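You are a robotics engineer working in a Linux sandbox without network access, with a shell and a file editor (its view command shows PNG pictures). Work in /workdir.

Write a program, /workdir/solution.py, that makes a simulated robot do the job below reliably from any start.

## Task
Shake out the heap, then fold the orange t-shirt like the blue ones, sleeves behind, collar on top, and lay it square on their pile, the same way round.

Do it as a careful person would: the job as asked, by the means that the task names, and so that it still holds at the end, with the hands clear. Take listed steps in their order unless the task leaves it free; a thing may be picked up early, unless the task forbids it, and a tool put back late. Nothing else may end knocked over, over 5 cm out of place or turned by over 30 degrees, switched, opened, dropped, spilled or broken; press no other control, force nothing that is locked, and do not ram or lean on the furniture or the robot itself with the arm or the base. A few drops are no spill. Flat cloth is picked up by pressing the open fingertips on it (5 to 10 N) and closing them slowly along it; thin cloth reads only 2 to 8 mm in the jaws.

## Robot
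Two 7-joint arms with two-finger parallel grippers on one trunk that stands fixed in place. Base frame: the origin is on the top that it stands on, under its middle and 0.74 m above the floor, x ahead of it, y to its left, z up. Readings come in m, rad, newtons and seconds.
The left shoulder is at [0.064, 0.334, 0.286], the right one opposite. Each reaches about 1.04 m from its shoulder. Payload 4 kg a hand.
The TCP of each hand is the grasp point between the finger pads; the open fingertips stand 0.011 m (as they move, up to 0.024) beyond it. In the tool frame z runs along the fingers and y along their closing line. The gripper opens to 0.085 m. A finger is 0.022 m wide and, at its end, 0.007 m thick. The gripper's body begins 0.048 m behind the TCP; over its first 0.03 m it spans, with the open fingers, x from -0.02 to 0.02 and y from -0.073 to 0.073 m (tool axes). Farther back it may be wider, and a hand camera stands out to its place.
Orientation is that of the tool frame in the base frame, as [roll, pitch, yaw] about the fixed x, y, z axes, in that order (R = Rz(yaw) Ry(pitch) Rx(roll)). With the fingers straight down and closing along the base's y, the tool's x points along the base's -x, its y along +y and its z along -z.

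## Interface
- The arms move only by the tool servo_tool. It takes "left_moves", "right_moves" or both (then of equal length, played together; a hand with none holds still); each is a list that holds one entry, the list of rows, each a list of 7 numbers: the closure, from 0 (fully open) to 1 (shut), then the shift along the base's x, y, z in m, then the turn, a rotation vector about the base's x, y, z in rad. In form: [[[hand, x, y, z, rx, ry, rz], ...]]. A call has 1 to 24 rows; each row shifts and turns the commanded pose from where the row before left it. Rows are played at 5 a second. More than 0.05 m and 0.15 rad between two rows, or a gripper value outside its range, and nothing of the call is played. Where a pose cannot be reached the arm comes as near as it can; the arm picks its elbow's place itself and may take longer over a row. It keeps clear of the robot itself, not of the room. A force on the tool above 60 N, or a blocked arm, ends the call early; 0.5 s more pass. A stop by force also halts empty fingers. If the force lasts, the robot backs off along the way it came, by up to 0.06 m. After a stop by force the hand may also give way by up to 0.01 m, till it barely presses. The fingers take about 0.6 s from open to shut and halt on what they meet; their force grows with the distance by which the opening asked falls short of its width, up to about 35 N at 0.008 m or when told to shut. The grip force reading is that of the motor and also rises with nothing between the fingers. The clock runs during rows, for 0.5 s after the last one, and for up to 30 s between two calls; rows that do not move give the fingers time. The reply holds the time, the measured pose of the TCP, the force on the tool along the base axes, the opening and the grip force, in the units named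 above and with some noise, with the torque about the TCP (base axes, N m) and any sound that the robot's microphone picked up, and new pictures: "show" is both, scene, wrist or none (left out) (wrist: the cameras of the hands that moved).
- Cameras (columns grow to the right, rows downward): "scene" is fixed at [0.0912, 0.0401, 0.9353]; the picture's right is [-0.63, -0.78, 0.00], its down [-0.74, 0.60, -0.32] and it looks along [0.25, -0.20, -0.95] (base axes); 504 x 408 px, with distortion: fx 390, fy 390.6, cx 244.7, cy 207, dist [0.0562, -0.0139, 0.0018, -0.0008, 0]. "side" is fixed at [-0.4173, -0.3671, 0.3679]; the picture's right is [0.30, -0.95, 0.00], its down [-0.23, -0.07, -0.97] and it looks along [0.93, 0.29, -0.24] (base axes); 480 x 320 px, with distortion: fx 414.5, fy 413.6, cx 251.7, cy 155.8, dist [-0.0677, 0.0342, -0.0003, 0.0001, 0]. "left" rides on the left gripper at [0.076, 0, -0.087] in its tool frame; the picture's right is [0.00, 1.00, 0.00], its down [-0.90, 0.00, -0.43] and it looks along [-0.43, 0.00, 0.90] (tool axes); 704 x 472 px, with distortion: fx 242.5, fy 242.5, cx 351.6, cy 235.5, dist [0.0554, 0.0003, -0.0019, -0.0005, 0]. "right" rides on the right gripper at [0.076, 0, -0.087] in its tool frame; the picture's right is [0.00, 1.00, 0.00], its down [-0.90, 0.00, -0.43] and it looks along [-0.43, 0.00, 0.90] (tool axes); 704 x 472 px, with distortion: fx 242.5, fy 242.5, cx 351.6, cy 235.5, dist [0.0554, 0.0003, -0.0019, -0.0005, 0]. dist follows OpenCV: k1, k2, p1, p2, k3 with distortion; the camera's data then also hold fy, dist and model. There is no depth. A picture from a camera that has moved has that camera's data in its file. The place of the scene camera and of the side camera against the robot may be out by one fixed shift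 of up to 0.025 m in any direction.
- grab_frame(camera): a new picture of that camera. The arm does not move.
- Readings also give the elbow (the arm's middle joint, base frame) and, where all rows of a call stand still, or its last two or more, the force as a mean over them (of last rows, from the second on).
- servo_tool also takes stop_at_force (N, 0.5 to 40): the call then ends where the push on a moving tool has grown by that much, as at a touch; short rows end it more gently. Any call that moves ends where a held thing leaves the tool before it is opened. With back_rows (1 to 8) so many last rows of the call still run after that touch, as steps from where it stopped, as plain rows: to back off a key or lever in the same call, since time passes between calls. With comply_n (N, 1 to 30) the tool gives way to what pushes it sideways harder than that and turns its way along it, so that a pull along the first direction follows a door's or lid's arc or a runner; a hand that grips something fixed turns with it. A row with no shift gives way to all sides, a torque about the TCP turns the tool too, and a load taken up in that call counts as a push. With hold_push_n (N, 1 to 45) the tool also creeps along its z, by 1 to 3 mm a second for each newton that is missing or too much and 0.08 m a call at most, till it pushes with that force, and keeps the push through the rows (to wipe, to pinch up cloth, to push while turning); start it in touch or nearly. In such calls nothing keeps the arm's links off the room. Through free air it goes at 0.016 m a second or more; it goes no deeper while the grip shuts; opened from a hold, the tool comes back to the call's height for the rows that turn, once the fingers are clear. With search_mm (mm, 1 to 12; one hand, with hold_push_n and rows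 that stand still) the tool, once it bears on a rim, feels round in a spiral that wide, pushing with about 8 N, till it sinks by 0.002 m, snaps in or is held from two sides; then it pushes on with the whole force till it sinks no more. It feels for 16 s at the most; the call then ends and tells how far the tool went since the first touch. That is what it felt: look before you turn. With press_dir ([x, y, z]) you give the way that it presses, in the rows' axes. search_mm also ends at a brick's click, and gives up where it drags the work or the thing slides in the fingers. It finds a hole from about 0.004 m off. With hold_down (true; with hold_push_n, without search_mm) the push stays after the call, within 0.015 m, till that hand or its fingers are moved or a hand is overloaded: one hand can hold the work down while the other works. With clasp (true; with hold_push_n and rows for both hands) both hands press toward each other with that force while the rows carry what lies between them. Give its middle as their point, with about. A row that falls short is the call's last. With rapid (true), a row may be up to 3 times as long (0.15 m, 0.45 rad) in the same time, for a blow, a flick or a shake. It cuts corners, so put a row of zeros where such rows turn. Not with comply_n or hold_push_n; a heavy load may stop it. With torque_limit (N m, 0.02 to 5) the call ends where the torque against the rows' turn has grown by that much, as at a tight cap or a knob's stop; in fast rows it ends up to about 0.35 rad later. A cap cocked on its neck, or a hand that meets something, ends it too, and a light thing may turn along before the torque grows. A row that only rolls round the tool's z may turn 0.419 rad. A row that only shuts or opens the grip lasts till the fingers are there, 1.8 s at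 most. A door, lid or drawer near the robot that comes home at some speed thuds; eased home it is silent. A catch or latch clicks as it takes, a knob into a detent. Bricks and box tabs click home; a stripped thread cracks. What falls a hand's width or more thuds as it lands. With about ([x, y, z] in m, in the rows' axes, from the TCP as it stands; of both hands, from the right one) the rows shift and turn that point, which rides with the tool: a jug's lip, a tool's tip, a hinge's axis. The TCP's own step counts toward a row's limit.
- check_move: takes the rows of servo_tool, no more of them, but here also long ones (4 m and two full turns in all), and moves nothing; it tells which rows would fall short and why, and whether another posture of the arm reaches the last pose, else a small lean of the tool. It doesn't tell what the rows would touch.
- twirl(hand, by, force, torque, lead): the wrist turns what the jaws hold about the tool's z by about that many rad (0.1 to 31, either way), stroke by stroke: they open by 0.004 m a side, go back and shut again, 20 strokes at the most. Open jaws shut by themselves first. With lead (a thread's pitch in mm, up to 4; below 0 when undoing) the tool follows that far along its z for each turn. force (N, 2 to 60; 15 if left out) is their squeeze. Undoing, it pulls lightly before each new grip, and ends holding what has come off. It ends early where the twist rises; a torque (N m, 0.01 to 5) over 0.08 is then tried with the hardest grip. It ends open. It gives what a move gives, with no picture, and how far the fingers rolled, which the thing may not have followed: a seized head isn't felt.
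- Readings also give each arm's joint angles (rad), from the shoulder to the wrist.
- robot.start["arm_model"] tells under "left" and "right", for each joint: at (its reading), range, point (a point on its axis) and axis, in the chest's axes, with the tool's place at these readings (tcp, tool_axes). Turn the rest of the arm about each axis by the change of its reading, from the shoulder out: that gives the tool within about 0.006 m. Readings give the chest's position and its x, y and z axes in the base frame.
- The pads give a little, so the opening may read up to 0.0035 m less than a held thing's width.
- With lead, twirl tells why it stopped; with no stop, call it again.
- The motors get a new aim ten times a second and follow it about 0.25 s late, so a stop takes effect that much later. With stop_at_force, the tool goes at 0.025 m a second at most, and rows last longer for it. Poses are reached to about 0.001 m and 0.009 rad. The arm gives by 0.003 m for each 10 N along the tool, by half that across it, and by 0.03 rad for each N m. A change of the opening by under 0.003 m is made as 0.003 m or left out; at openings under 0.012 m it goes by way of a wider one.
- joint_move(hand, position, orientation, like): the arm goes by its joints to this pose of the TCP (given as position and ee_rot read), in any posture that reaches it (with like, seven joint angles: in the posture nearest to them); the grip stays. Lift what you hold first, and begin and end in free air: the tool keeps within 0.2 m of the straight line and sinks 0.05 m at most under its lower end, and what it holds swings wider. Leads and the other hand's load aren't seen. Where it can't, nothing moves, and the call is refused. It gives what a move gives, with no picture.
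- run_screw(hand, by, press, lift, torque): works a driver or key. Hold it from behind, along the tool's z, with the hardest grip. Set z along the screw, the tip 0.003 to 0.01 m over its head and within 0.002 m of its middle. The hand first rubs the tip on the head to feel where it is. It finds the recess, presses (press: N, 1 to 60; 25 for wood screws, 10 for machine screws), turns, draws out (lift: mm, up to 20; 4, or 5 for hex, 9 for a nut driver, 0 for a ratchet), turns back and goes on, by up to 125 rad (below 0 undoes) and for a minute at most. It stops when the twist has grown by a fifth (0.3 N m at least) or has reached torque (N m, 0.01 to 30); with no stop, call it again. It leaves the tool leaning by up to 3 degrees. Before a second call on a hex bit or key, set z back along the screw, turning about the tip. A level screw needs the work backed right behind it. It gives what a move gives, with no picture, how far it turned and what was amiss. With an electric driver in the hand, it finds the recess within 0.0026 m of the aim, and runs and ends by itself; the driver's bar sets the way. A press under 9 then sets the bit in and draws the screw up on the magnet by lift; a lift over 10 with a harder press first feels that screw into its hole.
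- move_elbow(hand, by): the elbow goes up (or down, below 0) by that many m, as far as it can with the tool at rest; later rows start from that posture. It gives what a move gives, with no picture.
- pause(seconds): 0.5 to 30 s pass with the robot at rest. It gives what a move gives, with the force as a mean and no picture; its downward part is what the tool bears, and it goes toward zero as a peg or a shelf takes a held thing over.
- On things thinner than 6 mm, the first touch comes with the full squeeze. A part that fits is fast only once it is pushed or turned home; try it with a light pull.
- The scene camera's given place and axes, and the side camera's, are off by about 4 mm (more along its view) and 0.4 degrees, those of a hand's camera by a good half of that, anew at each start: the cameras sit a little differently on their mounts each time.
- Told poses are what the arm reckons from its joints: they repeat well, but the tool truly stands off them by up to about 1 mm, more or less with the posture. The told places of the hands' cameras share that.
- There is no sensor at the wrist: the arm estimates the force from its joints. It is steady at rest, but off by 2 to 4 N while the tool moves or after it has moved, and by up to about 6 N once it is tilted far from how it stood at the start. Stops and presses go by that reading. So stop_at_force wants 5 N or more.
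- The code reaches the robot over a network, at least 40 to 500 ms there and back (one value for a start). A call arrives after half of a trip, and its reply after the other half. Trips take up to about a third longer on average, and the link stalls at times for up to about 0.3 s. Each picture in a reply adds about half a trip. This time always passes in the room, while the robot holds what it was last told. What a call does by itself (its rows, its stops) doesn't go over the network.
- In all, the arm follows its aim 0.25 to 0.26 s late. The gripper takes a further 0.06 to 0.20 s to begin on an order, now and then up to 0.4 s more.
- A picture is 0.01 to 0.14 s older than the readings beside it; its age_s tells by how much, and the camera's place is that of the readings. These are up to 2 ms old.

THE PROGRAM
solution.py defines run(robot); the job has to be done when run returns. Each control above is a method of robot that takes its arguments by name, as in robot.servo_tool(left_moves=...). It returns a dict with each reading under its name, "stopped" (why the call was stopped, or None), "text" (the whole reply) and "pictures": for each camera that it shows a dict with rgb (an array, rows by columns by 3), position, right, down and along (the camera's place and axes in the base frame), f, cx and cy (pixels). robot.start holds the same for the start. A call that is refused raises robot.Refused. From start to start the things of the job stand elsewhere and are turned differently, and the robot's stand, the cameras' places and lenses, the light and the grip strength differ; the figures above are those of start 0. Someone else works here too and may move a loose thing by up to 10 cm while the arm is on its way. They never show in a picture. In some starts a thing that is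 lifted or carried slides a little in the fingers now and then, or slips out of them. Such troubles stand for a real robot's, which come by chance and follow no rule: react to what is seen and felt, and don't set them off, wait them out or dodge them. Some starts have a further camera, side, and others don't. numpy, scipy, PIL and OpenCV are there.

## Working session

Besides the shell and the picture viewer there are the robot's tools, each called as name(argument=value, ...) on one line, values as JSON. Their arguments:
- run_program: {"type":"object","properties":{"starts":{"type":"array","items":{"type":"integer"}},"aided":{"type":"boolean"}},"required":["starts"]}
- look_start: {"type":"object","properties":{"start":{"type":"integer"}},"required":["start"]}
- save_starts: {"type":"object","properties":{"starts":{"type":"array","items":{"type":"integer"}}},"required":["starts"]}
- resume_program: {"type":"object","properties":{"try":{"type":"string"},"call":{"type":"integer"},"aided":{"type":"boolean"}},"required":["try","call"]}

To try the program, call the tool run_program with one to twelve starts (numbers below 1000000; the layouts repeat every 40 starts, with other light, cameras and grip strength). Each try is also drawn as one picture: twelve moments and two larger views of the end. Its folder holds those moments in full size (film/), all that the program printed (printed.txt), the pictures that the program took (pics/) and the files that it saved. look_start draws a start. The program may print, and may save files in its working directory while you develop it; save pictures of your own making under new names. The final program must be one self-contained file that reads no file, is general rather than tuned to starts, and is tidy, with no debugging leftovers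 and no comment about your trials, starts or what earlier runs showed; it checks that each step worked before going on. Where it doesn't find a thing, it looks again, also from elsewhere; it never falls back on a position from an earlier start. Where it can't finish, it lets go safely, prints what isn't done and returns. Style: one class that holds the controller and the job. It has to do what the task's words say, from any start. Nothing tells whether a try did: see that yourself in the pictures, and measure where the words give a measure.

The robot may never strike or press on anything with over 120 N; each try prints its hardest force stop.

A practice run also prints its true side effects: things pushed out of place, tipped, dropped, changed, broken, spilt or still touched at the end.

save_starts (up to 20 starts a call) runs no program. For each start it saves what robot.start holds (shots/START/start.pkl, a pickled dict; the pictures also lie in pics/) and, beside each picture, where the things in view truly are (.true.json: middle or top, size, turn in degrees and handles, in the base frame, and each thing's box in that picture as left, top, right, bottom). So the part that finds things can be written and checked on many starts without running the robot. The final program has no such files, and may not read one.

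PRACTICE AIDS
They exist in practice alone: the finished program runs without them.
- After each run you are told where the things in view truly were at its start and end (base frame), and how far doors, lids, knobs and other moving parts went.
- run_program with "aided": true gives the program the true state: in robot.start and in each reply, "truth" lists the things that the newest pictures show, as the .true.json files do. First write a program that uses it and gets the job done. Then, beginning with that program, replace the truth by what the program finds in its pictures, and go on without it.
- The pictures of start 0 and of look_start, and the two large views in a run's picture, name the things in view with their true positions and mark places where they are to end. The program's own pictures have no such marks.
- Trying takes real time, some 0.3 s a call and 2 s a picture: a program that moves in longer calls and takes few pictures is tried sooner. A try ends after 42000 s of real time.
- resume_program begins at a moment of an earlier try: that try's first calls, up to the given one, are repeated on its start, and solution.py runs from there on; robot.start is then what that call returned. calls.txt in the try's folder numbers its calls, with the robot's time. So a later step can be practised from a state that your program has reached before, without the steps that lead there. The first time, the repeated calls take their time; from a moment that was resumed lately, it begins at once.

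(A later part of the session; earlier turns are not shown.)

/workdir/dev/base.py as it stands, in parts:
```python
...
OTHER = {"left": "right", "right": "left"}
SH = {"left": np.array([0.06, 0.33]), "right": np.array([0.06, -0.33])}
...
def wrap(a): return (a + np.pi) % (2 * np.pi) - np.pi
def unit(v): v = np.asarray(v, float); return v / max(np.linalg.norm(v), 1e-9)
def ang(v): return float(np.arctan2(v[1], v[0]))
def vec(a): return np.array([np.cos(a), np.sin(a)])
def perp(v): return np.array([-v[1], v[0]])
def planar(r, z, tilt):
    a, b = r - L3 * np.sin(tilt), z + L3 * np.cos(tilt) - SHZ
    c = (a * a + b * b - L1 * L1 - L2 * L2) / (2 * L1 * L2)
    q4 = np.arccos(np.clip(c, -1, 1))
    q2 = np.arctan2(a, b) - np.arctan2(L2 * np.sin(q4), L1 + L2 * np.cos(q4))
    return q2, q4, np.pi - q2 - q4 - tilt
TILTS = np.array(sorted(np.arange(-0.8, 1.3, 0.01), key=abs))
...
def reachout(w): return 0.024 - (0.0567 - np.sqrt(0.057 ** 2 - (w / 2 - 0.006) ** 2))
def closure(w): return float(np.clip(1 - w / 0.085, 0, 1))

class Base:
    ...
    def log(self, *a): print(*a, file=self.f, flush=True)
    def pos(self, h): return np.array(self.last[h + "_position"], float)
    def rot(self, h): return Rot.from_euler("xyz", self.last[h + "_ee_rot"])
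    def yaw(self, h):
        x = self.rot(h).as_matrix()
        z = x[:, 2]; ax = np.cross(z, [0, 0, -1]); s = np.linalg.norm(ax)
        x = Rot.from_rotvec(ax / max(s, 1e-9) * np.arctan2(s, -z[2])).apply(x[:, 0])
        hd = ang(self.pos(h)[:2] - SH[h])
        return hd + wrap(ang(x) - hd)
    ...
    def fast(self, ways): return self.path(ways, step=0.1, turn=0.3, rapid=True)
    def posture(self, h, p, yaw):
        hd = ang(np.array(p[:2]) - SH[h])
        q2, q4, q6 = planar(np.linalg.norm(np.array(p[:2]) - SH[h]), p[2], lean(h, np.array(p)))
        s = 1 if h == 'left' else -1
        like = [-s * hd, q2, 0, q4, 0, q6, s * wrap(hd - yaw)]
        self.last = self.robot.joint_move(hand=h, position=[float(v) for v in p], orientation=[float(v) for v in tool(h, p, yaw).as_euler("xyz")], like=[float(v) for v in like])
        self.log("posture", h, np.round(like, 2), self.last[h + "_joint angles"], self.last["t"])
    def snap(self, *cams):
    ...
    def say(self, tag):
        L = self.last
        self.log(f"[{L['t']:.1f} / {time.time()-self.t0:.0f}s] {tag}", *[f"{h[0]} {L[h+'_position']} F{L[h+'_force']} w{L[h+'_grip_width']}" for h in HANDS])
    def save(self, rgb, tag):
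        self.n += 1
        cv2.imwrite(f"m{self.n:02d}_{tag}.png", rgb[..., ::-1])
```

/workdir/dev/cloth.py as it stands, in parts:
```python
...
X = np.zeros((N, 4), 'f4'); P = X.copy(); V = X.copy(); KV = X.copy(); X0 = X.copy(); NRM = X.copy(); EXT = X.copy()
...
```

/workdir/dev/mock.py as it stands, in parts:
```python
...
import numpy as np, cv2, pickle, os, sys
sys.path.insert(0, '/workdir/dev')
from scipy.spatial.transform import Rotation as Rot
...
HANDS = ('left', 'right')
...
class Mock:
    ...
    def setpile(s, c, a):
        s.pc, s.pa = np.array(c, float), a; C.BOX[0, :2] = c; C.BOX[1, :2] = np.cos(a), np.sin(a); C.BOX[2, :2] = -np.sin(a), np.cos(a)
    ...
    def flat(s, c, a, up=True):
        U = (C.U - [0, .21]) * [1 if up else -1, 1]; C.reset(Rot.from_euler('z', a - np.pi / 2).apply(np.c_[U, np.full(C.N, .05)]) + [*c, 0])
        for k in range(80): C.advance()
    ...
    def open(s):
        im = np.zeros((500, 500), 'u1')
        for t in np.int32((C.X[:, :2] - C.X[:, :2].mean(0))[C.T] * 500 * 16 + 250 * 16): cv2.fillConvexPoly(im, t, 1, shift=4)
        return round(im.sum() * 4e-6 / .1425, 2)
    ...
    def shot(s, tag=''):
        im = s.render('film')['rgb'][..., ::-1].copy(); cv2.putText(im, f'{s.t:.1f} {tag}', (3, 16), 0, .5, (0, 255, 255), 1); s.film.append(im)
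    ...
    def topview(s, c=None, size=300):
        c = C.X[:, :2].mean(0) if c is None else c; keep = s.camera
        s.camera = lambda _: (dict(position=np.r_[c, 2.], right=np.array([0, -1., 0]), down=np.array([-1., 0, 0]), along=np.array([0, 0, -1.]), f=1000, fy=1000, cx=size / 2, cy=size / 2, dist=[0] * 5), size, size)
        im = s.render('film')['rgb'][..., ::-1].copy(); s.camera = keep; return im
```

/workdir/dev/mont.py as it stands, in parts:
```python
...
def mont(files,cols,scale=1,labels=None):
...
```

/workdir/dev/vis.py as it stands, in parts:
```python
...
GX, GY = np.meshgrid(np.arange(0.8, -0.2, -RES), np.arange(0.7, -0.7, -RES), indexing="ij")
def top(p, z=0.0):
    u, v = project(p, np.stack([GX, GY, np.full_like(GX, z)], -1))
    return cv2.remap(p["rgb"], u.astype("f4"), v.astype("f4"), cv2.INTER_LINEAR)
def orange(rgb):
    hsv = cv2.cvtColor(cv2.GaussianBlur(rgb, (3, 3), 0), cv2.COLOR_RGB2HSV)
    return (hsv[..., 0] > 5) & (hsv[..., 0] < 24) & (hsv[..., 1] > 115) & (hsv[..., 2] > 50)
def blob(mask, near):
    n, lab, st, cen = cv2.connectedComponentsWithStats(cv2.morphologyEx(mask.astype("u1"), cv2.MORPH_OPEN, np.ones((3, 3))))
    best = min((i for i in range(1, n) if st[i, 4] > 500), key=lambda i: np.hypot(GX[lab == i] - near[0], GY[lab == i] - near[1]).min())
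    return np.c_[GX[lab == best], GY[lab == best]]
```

```bash
cd /workdir; cat > dev/base2.py <<'E'
def W(p=None, yaw=None, g=None, n=1, lean=None): return dict(p=p, yaw=yaw, g=g, n=n, lean=lean)
def tool(h, p, yaw, L=(0, 0)):
    p = np.asarray(p, float); L = np.asarray(L, float); u = unit(p[:2] - SH[h]); t0 = -L @ u
    q2, q4, q6 = planar(np.linalg.norm(p[:2] - SH[h]), p[2], t0 + TILTS)
    t = TILTS[np.argmax((q4 < 2.47) & (q4 > 0.45) & (q6 < 1.93))]
    return Rot.from_rotvec(np.r_[perp(L - u * t), 0]) * Rot.from_euler("z", yaw) * Rot.from_euler("x", np.pi)
class Base2(Base):
    leans = None
    def path(self, ways, step=0.047, turn=0.14, **kw):
        if self.leans is None: self.leans = {h: np.zeros(2) for h in HANDS}
        cur = {h: np.r_[self.pos(h), self.yaw(h), self.grip[h], self.leans[h]] for h in ways}
        poses = {h: [(self.pos(h), self.rot(h), self.grip[h])] for h in ways}
        for i in range(len(next(iter(ways.values())))):
            goal = {}
            for h, w in ways.items():
                g = goal[h] = cur[h].copy(); w = w[i]
                for k, sl in (("p", slice(0, 3)), ("yaw", 3), ("g", 4), ("lean", slice(5, 7))):
                    if w[k] is not None: g[sl] = w[k]
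            n = max(w[i]["n"] for w in ways.values())
            while True:
                seg = {}; ok = True
                for h in ways:
                    a, b = cur[h], goal[h]
                    off = (poses[h][-1][1] * tool(h, a[:3], a[3], a[5:]).inv()).as_rotvec()
                    seg[h] = [poses[h][-1]]
                    for k in range(1, n + 1):
                        s = k / n; c = a + (b - a) * s
                        R = Rot.from_rotvec(off * (1 - s)) * tool(h, c[:3], c[3], c[5:])
                        ok &= np.linalg.norm(c[:3] - seg[h][-1][0]) <= step and (R * seg[h][-1][1].inv()).magnitude() <= turn
                        seg[h].append((c[:3], R, c[4]))
                if ok or n > 90: break
                n += 1
            for h in ways: poses[h] += seg[h][1:]
            cur = goal
        rows = {h: [np.r_[np.clip(b[2], 0, 1), b[0] - a[0], (b[1] * a[1].inv()).as_rotvec()] for a, b in zip(v, v[1:])] for h, v in poses.items()}
        n = len(next(iter(rows.values())))
        for i in range(0, n, 24):
            self.rows({h: v[i:i + 24] for h, v in rows.items()}, **kw)
            if self.last["stopped"]: break
        for h in ways:
            self.leans[h] = cur[h][5:]
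            e = np.linalg.norm(self.pos(h) - cur[h][:3])
            if e > 0.006: self.log("  SHORT", h, np.round(cur[h][:3], 3), self.pos(h), self.last[h + "_joint angles"])
        return self.last
    def go(self, ways, **kw):
        """path that goes on after a stop"""
        self.path(ways, **kw)
        if self.last["stopped"] and "left the" in self.last["stopped"] + self.last["text"]:
            done = min(range(len(next(iter(ways.values())))), key=lambda i: sum(9 if w[i]["p"] is None else np.linalg.norm(w[i]["p"] - self.pos(h)) for h, w in ways.items()))
            self.path({h: w[done:] for h, w in ways.items()}, **kw)
E
cat > dev/e4.py <<'E'
VAR = {0.0146: "HO.a", 0.0446: "HO.b", 0.0848: "HO.side", 0.0787: "HO.fold", 0.0587: "CO.a", 0.0934: "CO.drag", 0.0644: "CO.carry", 0.0559: "UL.a", 0.0234: "FU.a", 0.0221: "CO.fold", 0.0568: "HO.c", 0.0168: "UL.low"}
class Exp(Base2):
    edge = 0.61
    def park(self, h): return np.array([0.36, 0.5 if h == "left" else -0.5, 0.33])
    def near_yaw(self, h, p, a, fixed=False):
        hd = ang(p[:2] - SH[h]); return hd + (np.clip(wrap(a - hd), -2.7, 2.7) if fixed else wrap(2 * (a - hd)) / 2)
    def look(self, c, tag, h="right"):
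        p = np.array([min(c[0] + 0.06, 0.45), c[1], 0.42]); o = OTHER[h]
        up = lambda k: W(np.r_[self.pos(k)[:2], max(0.2, self.pos(k)[2])])
        self.fast({h: [up(h), W(p, 0.0, 0, lean=(0, 0))], o: [up(o), W(self.park(o), 0.0, 0, lean=(0, 0))]})
        self.rows({h: [[0] * 7]})
        im = top(self.snap(h)[0], 0.005 if h == "right" else 0.055); self.save(im, tag); self.say("looked " + tag)
        m = orange(im); white = (im.min(-1) > 0.8 * im.max(-1)) & (im.min(-1) > 170) & (cv2.dilate(m.astype("u1"), np.ones((41, 41))) > 0)
        return blob((m | white) & (GX < self.edge), c)
    def film(self, tag):
        if hasattr(self.robot, "shot"): self.robot.shot(tag)
        else: self.save(self.snap("side")[0]["rgb"], "s" + tag)
        self.say(tag)
    def pinch(self, at, w=0.06, fixed=False, lean=None, inward=None, z=0.0):
        at = {h: (np.array(g[:2]), self.near_yaw(h, g, a, fixed)) for h, (g, a) in at.items()}
        L = {h: vec(a) * (lean or 0) for h, (g, a) in at.items()}
        self.fast({h: [W(np.r_[g, 0.13], a, closure(w), lean=L[h])] for h, (g, a) in at.items()})
        for tries in range(3):
            t = lean or 0; z0, z1 = z + (reachout(w) + 0.002) * np.cos(t) + .008 * np.sin(t), z + 0.0255 * np.cos(t) + .008 * np.sin(t)
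            self.path({h: [W(np.r_[g, z + 0.045], a, closure(w)), W(np.r_[g, z0], n=2)] + [W(np.r_[g + vec(a) * 0.0008 * (-1) ** k, z0 + (z1 - z0) * np.sqrt(k / 5)], g=closure(w * (1 - k / 5))) for k in range(1, 6)] + [W(np.r_[g, z1], n=2)] for h, (g, a) in at.items()})
            if self.last["stopped"]: self.path({h: [W(np.r_[g, z1 + .004], a, 1, 4)] for h, (g, a) in at.items()})
            self.say(f"pinched w{w}")
            if self.view:
                for h, p in zip(at, self.snap(*at)): self.save(p["rgb"][100:420, 190:510], "p" + h[0])
            at = {h: (g + (0 if inward is None else inward[h] * 0.008), a) for h, (g, a) in at.items() if self.last[h + "_grip_width"] < 0.0012}
            if not at: break
            w = min(0.08, w + 0.012); self.log("EMPTY", list(at))
            self.path({h: [W(np.r_[self.pos(h)[:2], z + 0.05], g=closure(w), n=3)] for h in at})
    def release(self, hands=HANDS, away=(0, 0), w=0.03):
        self.path({h: [W(self.pos(h) + [0, 0, 0.004], g=closure(w), n=3), W(self.pos(h) + np.r_[np.array(away) * .6, 0.012], n=2), W(self.pos(h) + np.r_[away, 0.07])] for h in hands})
    def lay2(self, span, drop, end, d, tag, shake=False):
        n = np.array([0.0, 1.0]); side = {"left": 1, "right": -1}
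        def P(h, back, z): return np.r_[end - d * back + side[h] * n * span / 2, z]
        turn = wrap(np.pi / 2 - ang(self.pos("left") - self.pos("right")))
        self.go({h: [W(np.r_[self.pos(h)[:2], 0.08]), W(P(h, drop + 0.02, drop + 0.08), self.yaw(h) + turn)] for h in HANDS}); self.say("hang")
        if shake: self.go({h: [W(P(h, drop + 0.02, drop + z)) for z in (.15, .05, .15, .07)] for h in HANDS}, step=0.12, turn=0.4, rapid=True)
        self.film("hang")
        self.go({h: [W(P(h, drop - 0.08, drop - 0.03)), W(P(h, 0.04, 0.06)), W(P(h, 0, 0.032))] for h in HANDS})
        self.release(w=0.04); self.say("laid")
        return self.look(end - d * drop / 2, tag)
    def corner(self, pts, k, inset=0.022):
        near = pts[np.linalg.norm(pts - k, axis=1) < 0.06]
        out = unit(k - near.mean(0))
        return k - inset * out, ang(out)
    def tips(self, pts, pair, inset):
        K = np.array(self.truth["own_corners"])[:, :2]
        g = [self.corner(pts, k, inset) for k in sorted([K[i] for i in pair], key=lambda k: -k[1])]
        self.pinch(dict(zip(HANDS, g)), inward={h: -vec(a[1]) for h, a in zip(HANDS, g)})
        return np.linalg.norm(g[0][0] - g[1][0])
    def flatten(self):
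        self.view = False; c = np.array([0.371, -0.108])
        for h in HANDS: self.posture(h, self.park(h), 0.0)
        pts = self.look(c, "heap")
        k = np.array(self.truth["own_corners"][3][:2]); c = pts.mean(0)
        tip = pts[np.argmax(np.linalg.norm(pts - c, axis=1) - 2 * np.maximum(np.linalg.norm(pts - k, axis=1) - .05, 0))]
        h, o, s, mid = "right", "left", -1, np.array([0.36, -0.108])
        g = self.corner(pts, tip, 0.025); self.pinch({h: g}, inward={h: -vec(g[1])})
        def P(y, z): return np.r_[mid + [0, s * y], z]
        self.go({h: [W(np.r_[self.pos(h)[:2], 0.15]), W(P(-0.1, 0.52))]})
        self.go({h: [W(P(-0.1, z)) for z in (.42, .54, .42, .54)]}, step=0.13, turn=0.4, rapid=True)
        self.go({h: [W(P(-0.22, 0.5)), W(P(-0.1, 0.38)), W(P(0.17, 0.08)), W(P(0.21, 0.05))], o: [W(), W(), W(np.r_[0.42, mid[1] - s * 0.25, 0.3], 0.0, 0), W()]})
        im = top(self.snap(o)[0], 0.005); self.save(im, "rope"); self.say("rope")
        pts = blob(orange(im) & (GX < self.edge), mid)
        g = self.corner(pts, pts[np.argmax(np.linalg.norm(pts - self.pos(h)[:2], axis=1))])
        span = np.linalg.norm(g[0] - self.pos(h)[:2]); self.log("span", span)
        self.pinch({o: g}, inward={o: -vec(g[1])})
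        pts = self.lay2(span + 0.035, 0.27, np.array([0.51, mid[1]]), np.array([1.0, 0]), "diam", True)
        for it in range(4):
            K = np.array(self.truth["own_corners"])[:, :2]; cont = cv2.convexHull(pts.astype("f4"))
            depth = [cv2.pointPolygonTest(cont, tuple(map(float, k)), True) for k in K]; self.log("depth", np.round(depth, 3))
            if max(depth[:2]) < 0.025 and np.linalg.norm(K[0] - K[1]) > 0.2:
                self.tips(pts, (0, 1), 0.016)
                far = (K[1, 1] > K[0, 1]) != self.v.startswith("FU")
                if self.v.startswith("FU"): far = far
                self.far = far
                pts = self.lay2(0.292, 0.40, np.array([0.15 if far else 0.57, -0.09]), np.array([-1.0 if far else 1.0, 0]), "flat", it > 1)
                if self.truth["lies_open"] > 0.8: break
            else:
                d = self.tips(pts, (2, 3), 0.022)
                pts = self.lay2(max(0.41, d), 0.3, np.array([0.54, mid[1]]), np.array([1.0, 0]), "sleeves", True)
        return pts
    def frame(self, pts, ey):
        """shirt's axes from its outline"""
        ey = unit(ey)
        for it in range(2):
            Q = np.c_[pts @ -perp(ey), pts @ ey]; y0 = np.percentile(Q[:, 1], 1); L = np.percentile(Q[:, 1], 99.5) - y0
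            ys = np.linspace(.04, .21 if L > .3 and np.ptp(Q[:, 0]) > .27 else L - .05, 8); m = [(lambda x: (x.min() + x.max()) / 2)(Q[abs(Q[:, 1] - y0 - y) < .004, 0]) for y in ys]
            k, b = np.polyfit(ys, m, 1)
            if it == 0: ey = unit(ey - perp(ey) * np.clip(k, -.15, .15))
        self.ey, self.ex = ey, -perp(ey); self.O = self.ex * np.mean(m) + ey * y0
        return self.local(pts)
    def local(self, pts): return np.c_[(pts - self.O) @ self.ex, (pts - self.O) @ self.ey]
    def P(self, x, y, z): return np.r_[self.O + self.ex * x + self.ey * y, z]
    def relook(self, tag, y=0.21): 
        pts = self.look(self.P(0, y, 0)[:2], tag); self.pts = pts
        if hasattr(self.robot, "topview"): self.robot.film.append(self.robot.topview())
        Q = self.local(pts); self.log("  extent", Q.min(0).round(3), Q.max(0).round(3)); return Q
    def xs(self, Q, y): x = Q[abs(Q[:, 1] - y) < .008, 0]; return x.min(), x.max()
    def ys(self, Q, x): y = Q[abs(Q[:, 0] - x) < .008, 1]; return y.min(), y.max()
    def along(self, a, b):
        """hands for two points on a line that runs away from the robot"""
        pa, pb = self.P(*a, 0), self.P(*b, 0); near, far = (a, b) if pa[0] < pb[0] else (b, a)
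        return {"left": near, "right": far} if min(pa, pb, key=lambda p: p[0])[1] < -0.06 else {"right": near, "left": far}
    def across(self, a, b): return dict(zip(HANDS, sorted((a, b), key=lambda q: -self.P(*q, 0)[1])))
    def side(self, Q, s, f, w, inset, k, pitch):
        i = (s + 1) // 2; xe = self.xs(Q, 0.035)[i]; xm = self.xs(Q, 0.15)[i]
        hem = (xe - s * inset, self.ys(Q, xe - s * .025)[0] + 0.02)
        U = Q[Q[:, 1] > .2]; t = U[np.argmax(U @ [s * .93, .37])]; y = t[1] - 0.024; sl = (self.xs(Q, y)[i] - s * inset, y)
        K = self.along(hem, sl); line = xm - s * (0.157 - f); self.log("side", s, np.round(hem, 3), np.round(sl, 3), line)
        self.pinch({h: (self.P(*q, 0), ang(self.ey)) for h, q in K.items()}, w, inward={h: -s * self.ex for h in K})
        self.go({h: [W(self.P(line + (x - line) * np.cos(a), y, .026 + abs(x - line) * k * np.sin(a) + .014 * a / np.pi), lean=-s * self.ex * pitch * a / np.pi) for a in np.linspace(0, np.pi, 9)[1:]] for h, (x, y) in K.items()})
        self.film("side"); self.release(away=-s * self.ex * 0.012)
        return self.relook("side")
    def under(self, Q, s, f):
        i = (s + 1) // 2; line = self.xs(Q, 0.15)[i] - s * (0.157 - f); lo, hi = self.ys(Q, line)
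        K = self.along((line, lo + .02), (line, hi - .025))
        self.pinch({h: (self.P(*q, 0), ang(self.ey)) for h, q in K.items()}, .05)
        self.go({h: [W(self.P(x - s * dx, y, z), n=2) for dx, z in ((.02, .07), (.08, .15), (.12, .18), (.08, .14), (.03, .07), (-.01, .036))] for h, (x, y) in K.items()})
        self.film("under"); self.release(); return self.relook("under")
    def ends(self, Q, end, inset, xin, w, lean=0.15, across=False):
        """pinch two corners of the low (0) or high (1) end"""
        sg = 1 if end else -1; yb = self.ys(Q, np.median(Q[:, 0]))[end] - sg * 0.05; lo, hi = self.xs(Q, yb)
        K = self.across(*[(x, self.ys(Q, x + (np.sign((lo + hi) / 2 - x) * .015 if across else 0))[end] - sg * inset) for x in (lo + xin, hi - xin)])
        out = {h: self.ex * np.sign(q[0] - (lo + hi) / 2) for h, q in K.items()}; self.log("ends", {h: np.round(q, 3) for h, q in K.items()})
        if across: self.pinch({h: (self.P(*q, 0), 0.0 + wrap(2 * ang(self.ey)) / 2) for h, q in K.items()}, w, inward={h: -out[h] for h in K}); self.leans = {h: np.zeros(2) for h in HANDS}
        else: self.pinch({h: (self.P(*q, 0), ang(out[h])) for h, q in K.items()}, w, True, lean, inward={h: -sg * self.ey for h in K})
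        return K, {h: o * lean for h, o in out.items()}
    def half(self, K, L, y1, k, pitch):
        y0 = np.mean([q[1] for q in K.values()]); d = self.ey * np.sign(y1 - y0)
        self.go({h: [W(self.P(x, (y0 + y1) / 2 + (y0 - y1) / 2 * np.cos(a) + (y - y0) * (1 - a / np.pi), .026 + k * np.sin(a) + .022 * a / np.pi), lean=L[h] + d * pitch * a / np.pi) for a in np.linspace(0, np.pi, 15)[1:]] for h, (x, y) in K.items()})
        self.film("half"); self.release(away=d * 0.012)
        return self.relook("half", y1 + (y0 - y1) / 4)
    def G(self, x, y, z): return np.r_[self.pc + self.py * y + perp(self.py) * -x, z]
    def onto(self, L, length, end, d, pitch=0.0, zend=0.088):
        """hang from both hands and drag along d (+1: toward the robot) to the pile's y = end"""
        a, b = self.pos("left"), self.pos("right"); half = np.linalg.norm(a - b) / 2 + .003; X = {"left": half, "right": -half}
        turn = wrap(ang(self.G(1, 0, 0) - self.G(0, 0, 0)) - ang(a - b)); top = length + .03
        self.go({h: [W(self.pos(h) + [0, 0, .03], n=2), W(self.pos(h) + np.r_[(self.pts.mean(0) - (a + b)[:2] / 2) * 1.2, top + .04], n=7, lean=L[h])] for h in HANDS}); self.film("lift")
        self.go({h: [W(self.G(X[h], end - d * (length + .03), top + .06), self.yaw(h) + turn, n=10), W(n=2)] for h in HANDS}); self.film("over")
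        self.go({h: [W(self.G(X[h], end - d * (length + .01), top + .02), n=2), W(self.G(X[h], end - d * length * .55, top * .55 + .045), n=4), W(self.G(X[h], end - d * .03, zend + .012), n=4, lean=L[h] + self.py * d * pitch), W(self.G(X[h], end, zend), n=2)] for h in HANDS})
        self.film("down"); self.release(away=self.py * d * .015, w=.04)
    def fold(self, pts, ey):
        self.view = not hasattr(self.robot, "shot"); v = self.v; Q = self.frame(pts, ey); self.log("frame", self.O, self.ey)
        if v.startswith("FU"):
            for s in (1, -1): Q = self.under(Q, s, .092)
        else:
            w, inset, k, pitch = {"HO.a": (.05, .008, .7, .4), "HO.b": (.04, .006, .7, .0), "HO.c": (.04, .012, .9, .4), "CO.a": (.05, .002, .6, .3), "UL.a": (.035, .008, .8, .3)}.get(v, (.045, .01, .7, .3))
            for s in (1, -1): Q = self.side(Q, s, .096, w, inset, k, pitch)
        Q = self.frame(self.pts, self.ey); top = Q[:, 1].max(); self.log("strip", top, [np.round(self.xs(Q, y), 3) for y in (.03, .12, .21, .3, .36)])
        if v.startswith("HO"):
            K, L = self.ends(Q, 0, .008, .024, .045); y1 = self.ys(Q, .07)[1] - {"HO.b": .012}.get(v, .028)
            Q = self.half(K, L, y1, .12, .25)
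            if v == "HO.fold": K, L = self.ends(Q, 0, .012, .02, .06); self.onto(L, .2, -.10, -1)
            elif v == "HO.side": K, L = self.ends(Q, 1, .02, .012, .055, across=True); self.onto(L, .19, .075, 1)
            else: K, L = self.ends(Q, 1, *{"HO.a": (.014, .022, .07), "HO.b": (.004, .022, .06), "HO.c": (.008, .03, .08)}[v]); self.onto(L, .195, .085, 1, .3)
        if v.startswith("CO"):
            K, L = self.ends(Q, 1, .012, {"CO.a": .035, "CO.drag": .03}.get(v, .024), .06)
            Q = self.half(K, L, .018, {"CO.a": .06, "CO.drag": .09, "CO.fold": .04}.get(v, .14), .25)
            if v == "CO.a": K, L = self.ends(Q, 0, .012, .022, .07); self.onto(L, .195, .085, 1, .3)
            if v == "CO.fold": K, L = self.ends(Q, 1, .012, .02, .06); self.onto(L, .2, -.10, -1) if not self.far else self.slide(K, .04)
            if v == "CO.drag":
                s = 1 if self.ex[1] > 0 else -1; lo, hi = self.ys(Q, 0.06 * s); K = self.along(*[(self.xs(Q, y)[(s + 1) // 2] - s * .012, y) for y in (lo + .025, hi - .025)])
                self.pinch({h: (self.P(*q, 0), 0.0 if self.P(*q, 0)[0] > self.pts[:, 0].mean() else np.pi) for h, q in K.items()}, .06, True, .15); self.slide(K, .0)
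            if v == "CO.carry":
                y = (Q[:, 1].min() + Q[:, 1].max()) / 2; lo, hi = self.xs(Q, y); K = self.across((lo + .014, y), (hi - .014, y))
                self.pinch({h: (self.P(*q, 0), 0.0) for h, q in K.items()}, .06); self.slide(K, .07)
        if v.startswith("UL"):
            K, L = self.ends(Q, 1, .012, .03, .06); half = np.linalg.norm(self.pos("left") - self.pos("right")) / 2 + .003; X = {"left": half, "right": -half}; d = 1 if self.far else -1
            turn = wrap(ang(self.G(1, 0, 0) - self.G(0, 0, 0)) - ang(self.pos("left") - self.pos("right")))
            self.go({h: [W(self.pos(h) + [0, 0, .03], n=2), W(self.P(K[h][0], .2, .28), n=7), W(self.P(K[h][0], .1, .48), n=5)] for h in HANDS}); self.film("lift")
            self.go({h: [W(self.G(X[h], d * .13, .48), self.yaw(h) + turn, n=10), W(n=2)] for h in HANDS}); self.film("over")
            way = ((.11, .45), (0, .36), (-.11, .26), (-.09, .22), (0, .17), (.06, .11), (.085, .088)) if v == "UL.a" else ((.11, .45), (0, .36), (-.13, .25), (-.09, .19), (0, .11), (.085, .09))
            self.go({h: [W(self.G(X[h], d * y, z), n=3) for y, z in way[:3]] for h in HANDS}); self.film("mid")
            self.go({h: [W(self.G(X[h], d * y, z), n=3) for y, z in way[3:]] for h in HANDS}); self.film("down"); self.release(away=self.py * d * .015, w=.04)
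        if v.startswith("FU"):
            lo, hi = self.xs(Q, .2); K = self.across((lo + .02, .2), (hi - .02, .2)); out = {h: self.ex * np.sign(q[0] - (lo + hi) / 2) for h, q in K.items()}
            self.pinch({h: (self.P(*q, 0), ang(out[h])) for h, q in K.items()}, .06, True, .15); d = 1 if self.far else -1
            self.onto({h: o * .15 for h, o in out.items()}, .22, d * .10, d)
        self.look(self.pc, "end", "left")
        if hasattr(self.robot, "topview"): self.robot.film.append(self.robot.topview(self.pc))
    def slide(self, K, lift):
        Q = self.local(self.pts); c = (Q.min(0) + Q.max(0)) / 2; sg = -np.sign(self.ey @ self.py); ey = -self.py * sg; ex = -perp(ey); turn = wrap(ang(ey) - ang(self.ey))
        T = {h: self.pc + ex * (q[0] - c[0]) + ey * (q[1] - c[1]) for h, q in K.items()}; z = .095 + lift
        self.go({h: [W(np.r_[self.pos(h)[:2] + unit(T[h] - self.pos(h)[:2]) * .02, z], n=4), W(np.r_[(self.pos(h)[:2] * .35 + T[h] * .65), z], self.yaw(h) + turn, n=9)] for h in HANDS}); self.film("slide")
        self.go({h: [W(np.r_[T[h], z], n=6), W(np.r_[T[h], .086], n=3)] for h in HANDS}); self.film("down"); self.release(w=.04)
    def job(self):
        self.v = VAR.get(round(self.robot.start["left_position"][1], 4), "HO.a"); self.log("variant", self.v); print(self.v)
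        self.pc, self.py = np.array([0.427, 0.242]), vec(np.radians(174))
        pts = self.flatten(); K = np.array(self.truth["own_corners"])[:, :2]
        self.fold(pts, np.array(self.truth["neck"][:2]) - K[:2].mean(0))
def run(robot):
    e = Exp(robot)
    try: e.job()
    except Exception:
        import traceback; e.log(traceback.format_exc()); print("error")
E
cat > dev/x3.py <<'E'
import sys,time; sys.path.insert(0,'/workdir/dev')
from mock import *; from mont import mont
for f in ('base','base2','vis','e4'): exec(open(f'/workdir/dev/{f}.py').read())
bend=float(sys.argv[1]); d='/tmp/x3_'+sys.argv[2]; os.makedirs(d,exist_ok=True); os.chdir(d); rows=[]
for v in sys.argv[2:]:
    m=Mock(32,heap=False,bend=bend); fu=v.startswith('FU'); m.flat((.36,-.09),np.pi if fu else 0.,fu); e=Exp(m); e.v=v; e.far=not fu; t0=time.time()
    e.pc,e.py=np.array([0.427, 0.242]), vec(np.radians(174)); m.setpile(e.pc,np.radians(84))
    for h in HANDS: e.posture(h,e.park(h),0.)
    try: e.fold(e.look(np.array([.36,-.09]),'flat'),vec(np.pi if fu else 0))
    except Exception: import traceback; traceback.print_exc()
    print(v,round(time.time()-t0),round(m.t),[n for n in m.notes[:6]])
    F=[cv2.resize(f[:,40:360] if f.shape[1]==400 else f,(230,230)) for f in m.film[3:]]; F=(F[:-1]+[F[0]*0]*8)[:7]+F[-1:]; cv2.putText(F[0],v,(3,220),0,.7,(0,0,255),2); rows+=F
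cv2.imwrite(f'/workdir/v/x3_{sys.argv[2]}.png',mont(rows,8))
E
python3 dev/x3.py .015 HO.a HO.b HO.c HO.side HO.fold FU.a > /tmp/a.txt 2>&1 & python3 dev/x3.py .015 CO.a CO.drag CO.carry CO.fold UL.a UL.low; wait; cat /tmp/a.txt
```

```text
CO.a 103 83 [(54.2, 'HIT left-right -0.007 (np.int64(11), np.int64(11)) L[ 0.18 -0.06  0.07] R[ 0.18 -0.13  0.07]'), (57.2, 'HIT left-right -0.011 (np.int64(11), np.int64(11)) L[ 0.15 -0.06  0.12] R[ 0.15 -0.13  0.12]'), (58.0, 'short right 0.019 0.07 at [ 0.15 -0.13  0.18] q [ 2.3   0.01  0.98  2.41  0.22  0.73 -3.05]'), (64.3, 'HIT left-right -0.006 (np.int64(11), np.int64(11)) L[ 0.09 -0.06  0.08] R[ 0.11 -0.17  0.08]'), (64.4, 'HIT left-post -0.001 (np.int64(5), np.int64(5)) L[ 0.09 -0.06  0.06] R[ 0.11 -0.17  0.06]'), (64.5, 'HIT left-right -0.015 (np.int64(11), np.int64(11)) L[ 0.09 -0.06  0.04] R[ 0.11 -0.17  0.04]')]
CO.drag 65 80 [(53.7, 'HIT left-right -0.005 (np.int64(11), np.int64(11)) L[ 0.17 -0.05  0.06] R[ 0.17 -0.13  0.06]'), (64.2, 'HIT right-post -0.004 (np.int64(12), np.int64(8)) L[0.31 0.06 0.06] R[ 0.12 -0.02  0.06]'), (64.4, 'short left 0.004 0.01 at [0.31 0.05 0.04] q [ 3.05 -1.37  1.61  2.03  1.27  1.38 -1.91]'), (64.4, 'HIT right-post -0.006 (np.int64(12), np.int64(4)) L[0.31 0.06 0.04] R[ 0.12 -0.02  0.04]'), (64.5, 'short left 0.004 0.01 at [0.31 0.05 0.03] q [ 3.05 -1.4   1.61  2.04  1.29  1.4  -1.92]'), (64.5, 'HIT right-post -0.010 (np.int64(12), np.int64(4)) L[0.31 0.06 0.03] R[ 0.12 -0.02  0.03]')]
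CO.carry 154 90 [(53.9, 'HIT left-right -0.003 (np.int64(11), np.int64(11)) L[ 0.17 -0.04  0.05] R[ 0.17 -0.14  0.05]'), (61.8, 'short left 0.027 0.11 at [0.24 0.05 0.16] q [ 3.05 -0.81  1.52  2.15  0.96  1.15 -2.03]'), (64.8, 'short left 0.086 0.26 at [ 0.22 -0.01  0.02] q [ 3.05 -1.31  1.59  2.24  1.47  1.2  -2.31]'), (67.9, 'short left 0.004 0.01 at [0.31 0.04 0.06] q [ 3.05 -1.23  1.62  2.16  1.37  1.24 -2.28]'), (71.4, 'short left 0.012 0.04 at [0.3  0.03 0.05] q [ 3.05 -1.35  1.54  2.2   1.45  1.32 -2.33]'), (74.4, 'short left 0.091 0.26 at [ 0.22 -0.01  0.02] q [ 3.05 -1.42  1.51  2.24  1.5   1.35 -2.35]')]
CO.fold 67 78 [(53.8, 'HIT left-right -0.002 (np.int64(11), np.int64(11)) L[ 0.17 -0.04  0.05] R[ 0.17 -0.14  0.05]'), (63.0, 'short left 0.009 0.03 at [0.31 0.05 0.1 ] q [ 3.05 -0.66  2.07  2.17  0.79  0.65 -3.05]')]
UL.a 67 73 []
UL.low 67 70 []
HO.a 93 81 [(47.3, 'HIT right-post -0.004 (np.int64(19), np.int64(23)) L[ 0.15 -0.04  0.13] R[ 0.15 -0.13  0.13]'), (48.6, 'HIT left-right -0.001 (np.int64(11), np.int64(15)) L[ 0.15 -0.04  0.04] R[ 0.15 -0.13  0.04]'), (48.6, 'HIT right-post -0.041 (np.int64(19), np.int64(20)) L[ 0.15 -0.04  0.04] R[ 0.15 -0.13  0.04]'), (48.7, 'HIT left-right -0.003 (np.int64(11), np.int64(15)) L[ 0.15 -0.04  0.04] R[ 0.15 -0.13  0.04]'), (48.7, 'HIT right-post -0.040 (np.int64(19), np.int64(20)) L[ 0.15 -0.04  0.04] R[ 0.15 -0.13  0.04]'), (48.8, 'HIT left-right -0.006 (np.int64(16), np.int64(17)) L[ 0.15 -0.04  0.03] R[ 0.15 -0.13  0.03]')]
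HO.b 78 84 [(50.3, 'HIT left-right -0.000 (np.int64(11), np.int64(11)) L[ 0.15 -0.05  0.06] R[ 0.14 -0.13  0.06]')]
HO.c 58 83 [(48.3, 'HIT right-post -0.002 (np.int64(19), np.int64(23)) L[ 0.15 -0.04  0.13] R[ 0.15 -0.13  0.13]'), (49.8, 'HIT left-right -0.001 (np.int64(11), np.int64(15)) L[ 0.15 -0.04  0.03] R[ 0.15 -0.13  0.03]'), (49.8, 'HIT right-post -0.037 (np.int64(19), np.int64(20)) L[ 0.15 -0.04  0.03] R[ 0.15 -0.13  0.03]'), (49.9, 'HIT left-right -0.004 (np.int64(16), np.int64(17)) L[ 0.15 -0.04  0.03] R[ 0.15 -0.13  0.03]'), (49.9, 'HIT right-post -0.035 (np.int64(19), np.int64(20)) L[ 0.15 -0.04  0.03] R[ 0.15 -0.13  0.03]'), (50.0, 'HIT left-right -0.006 (np.int64(16), np.int64(17)) L[ 0.15 -0.04  0.02] R[ 0.15 -0.13  0.02]')]
HO.side 69 81 [(48.8, 'HIT left-right -0.001 (np.int64(11), np.int64(11)) L[ 0.15 -0.04  0.03] R[ 0.15 -0.13  0.03]'), (64.5, 'overstretch 0.035'), (67.5, 'overstretch 0.040'), (70.5, 'overstretch 0.044'), (73.5, 'overstretch 0.045')]
HO.fold 95 81 [(48.8, 'HIT left-right -0.002 (np.int64(11), np.int64(11)) L[ 0.15 -0.04  0.03] R[ 0.15 -0.13  0.03]')]
FU.a 64 68 []
```

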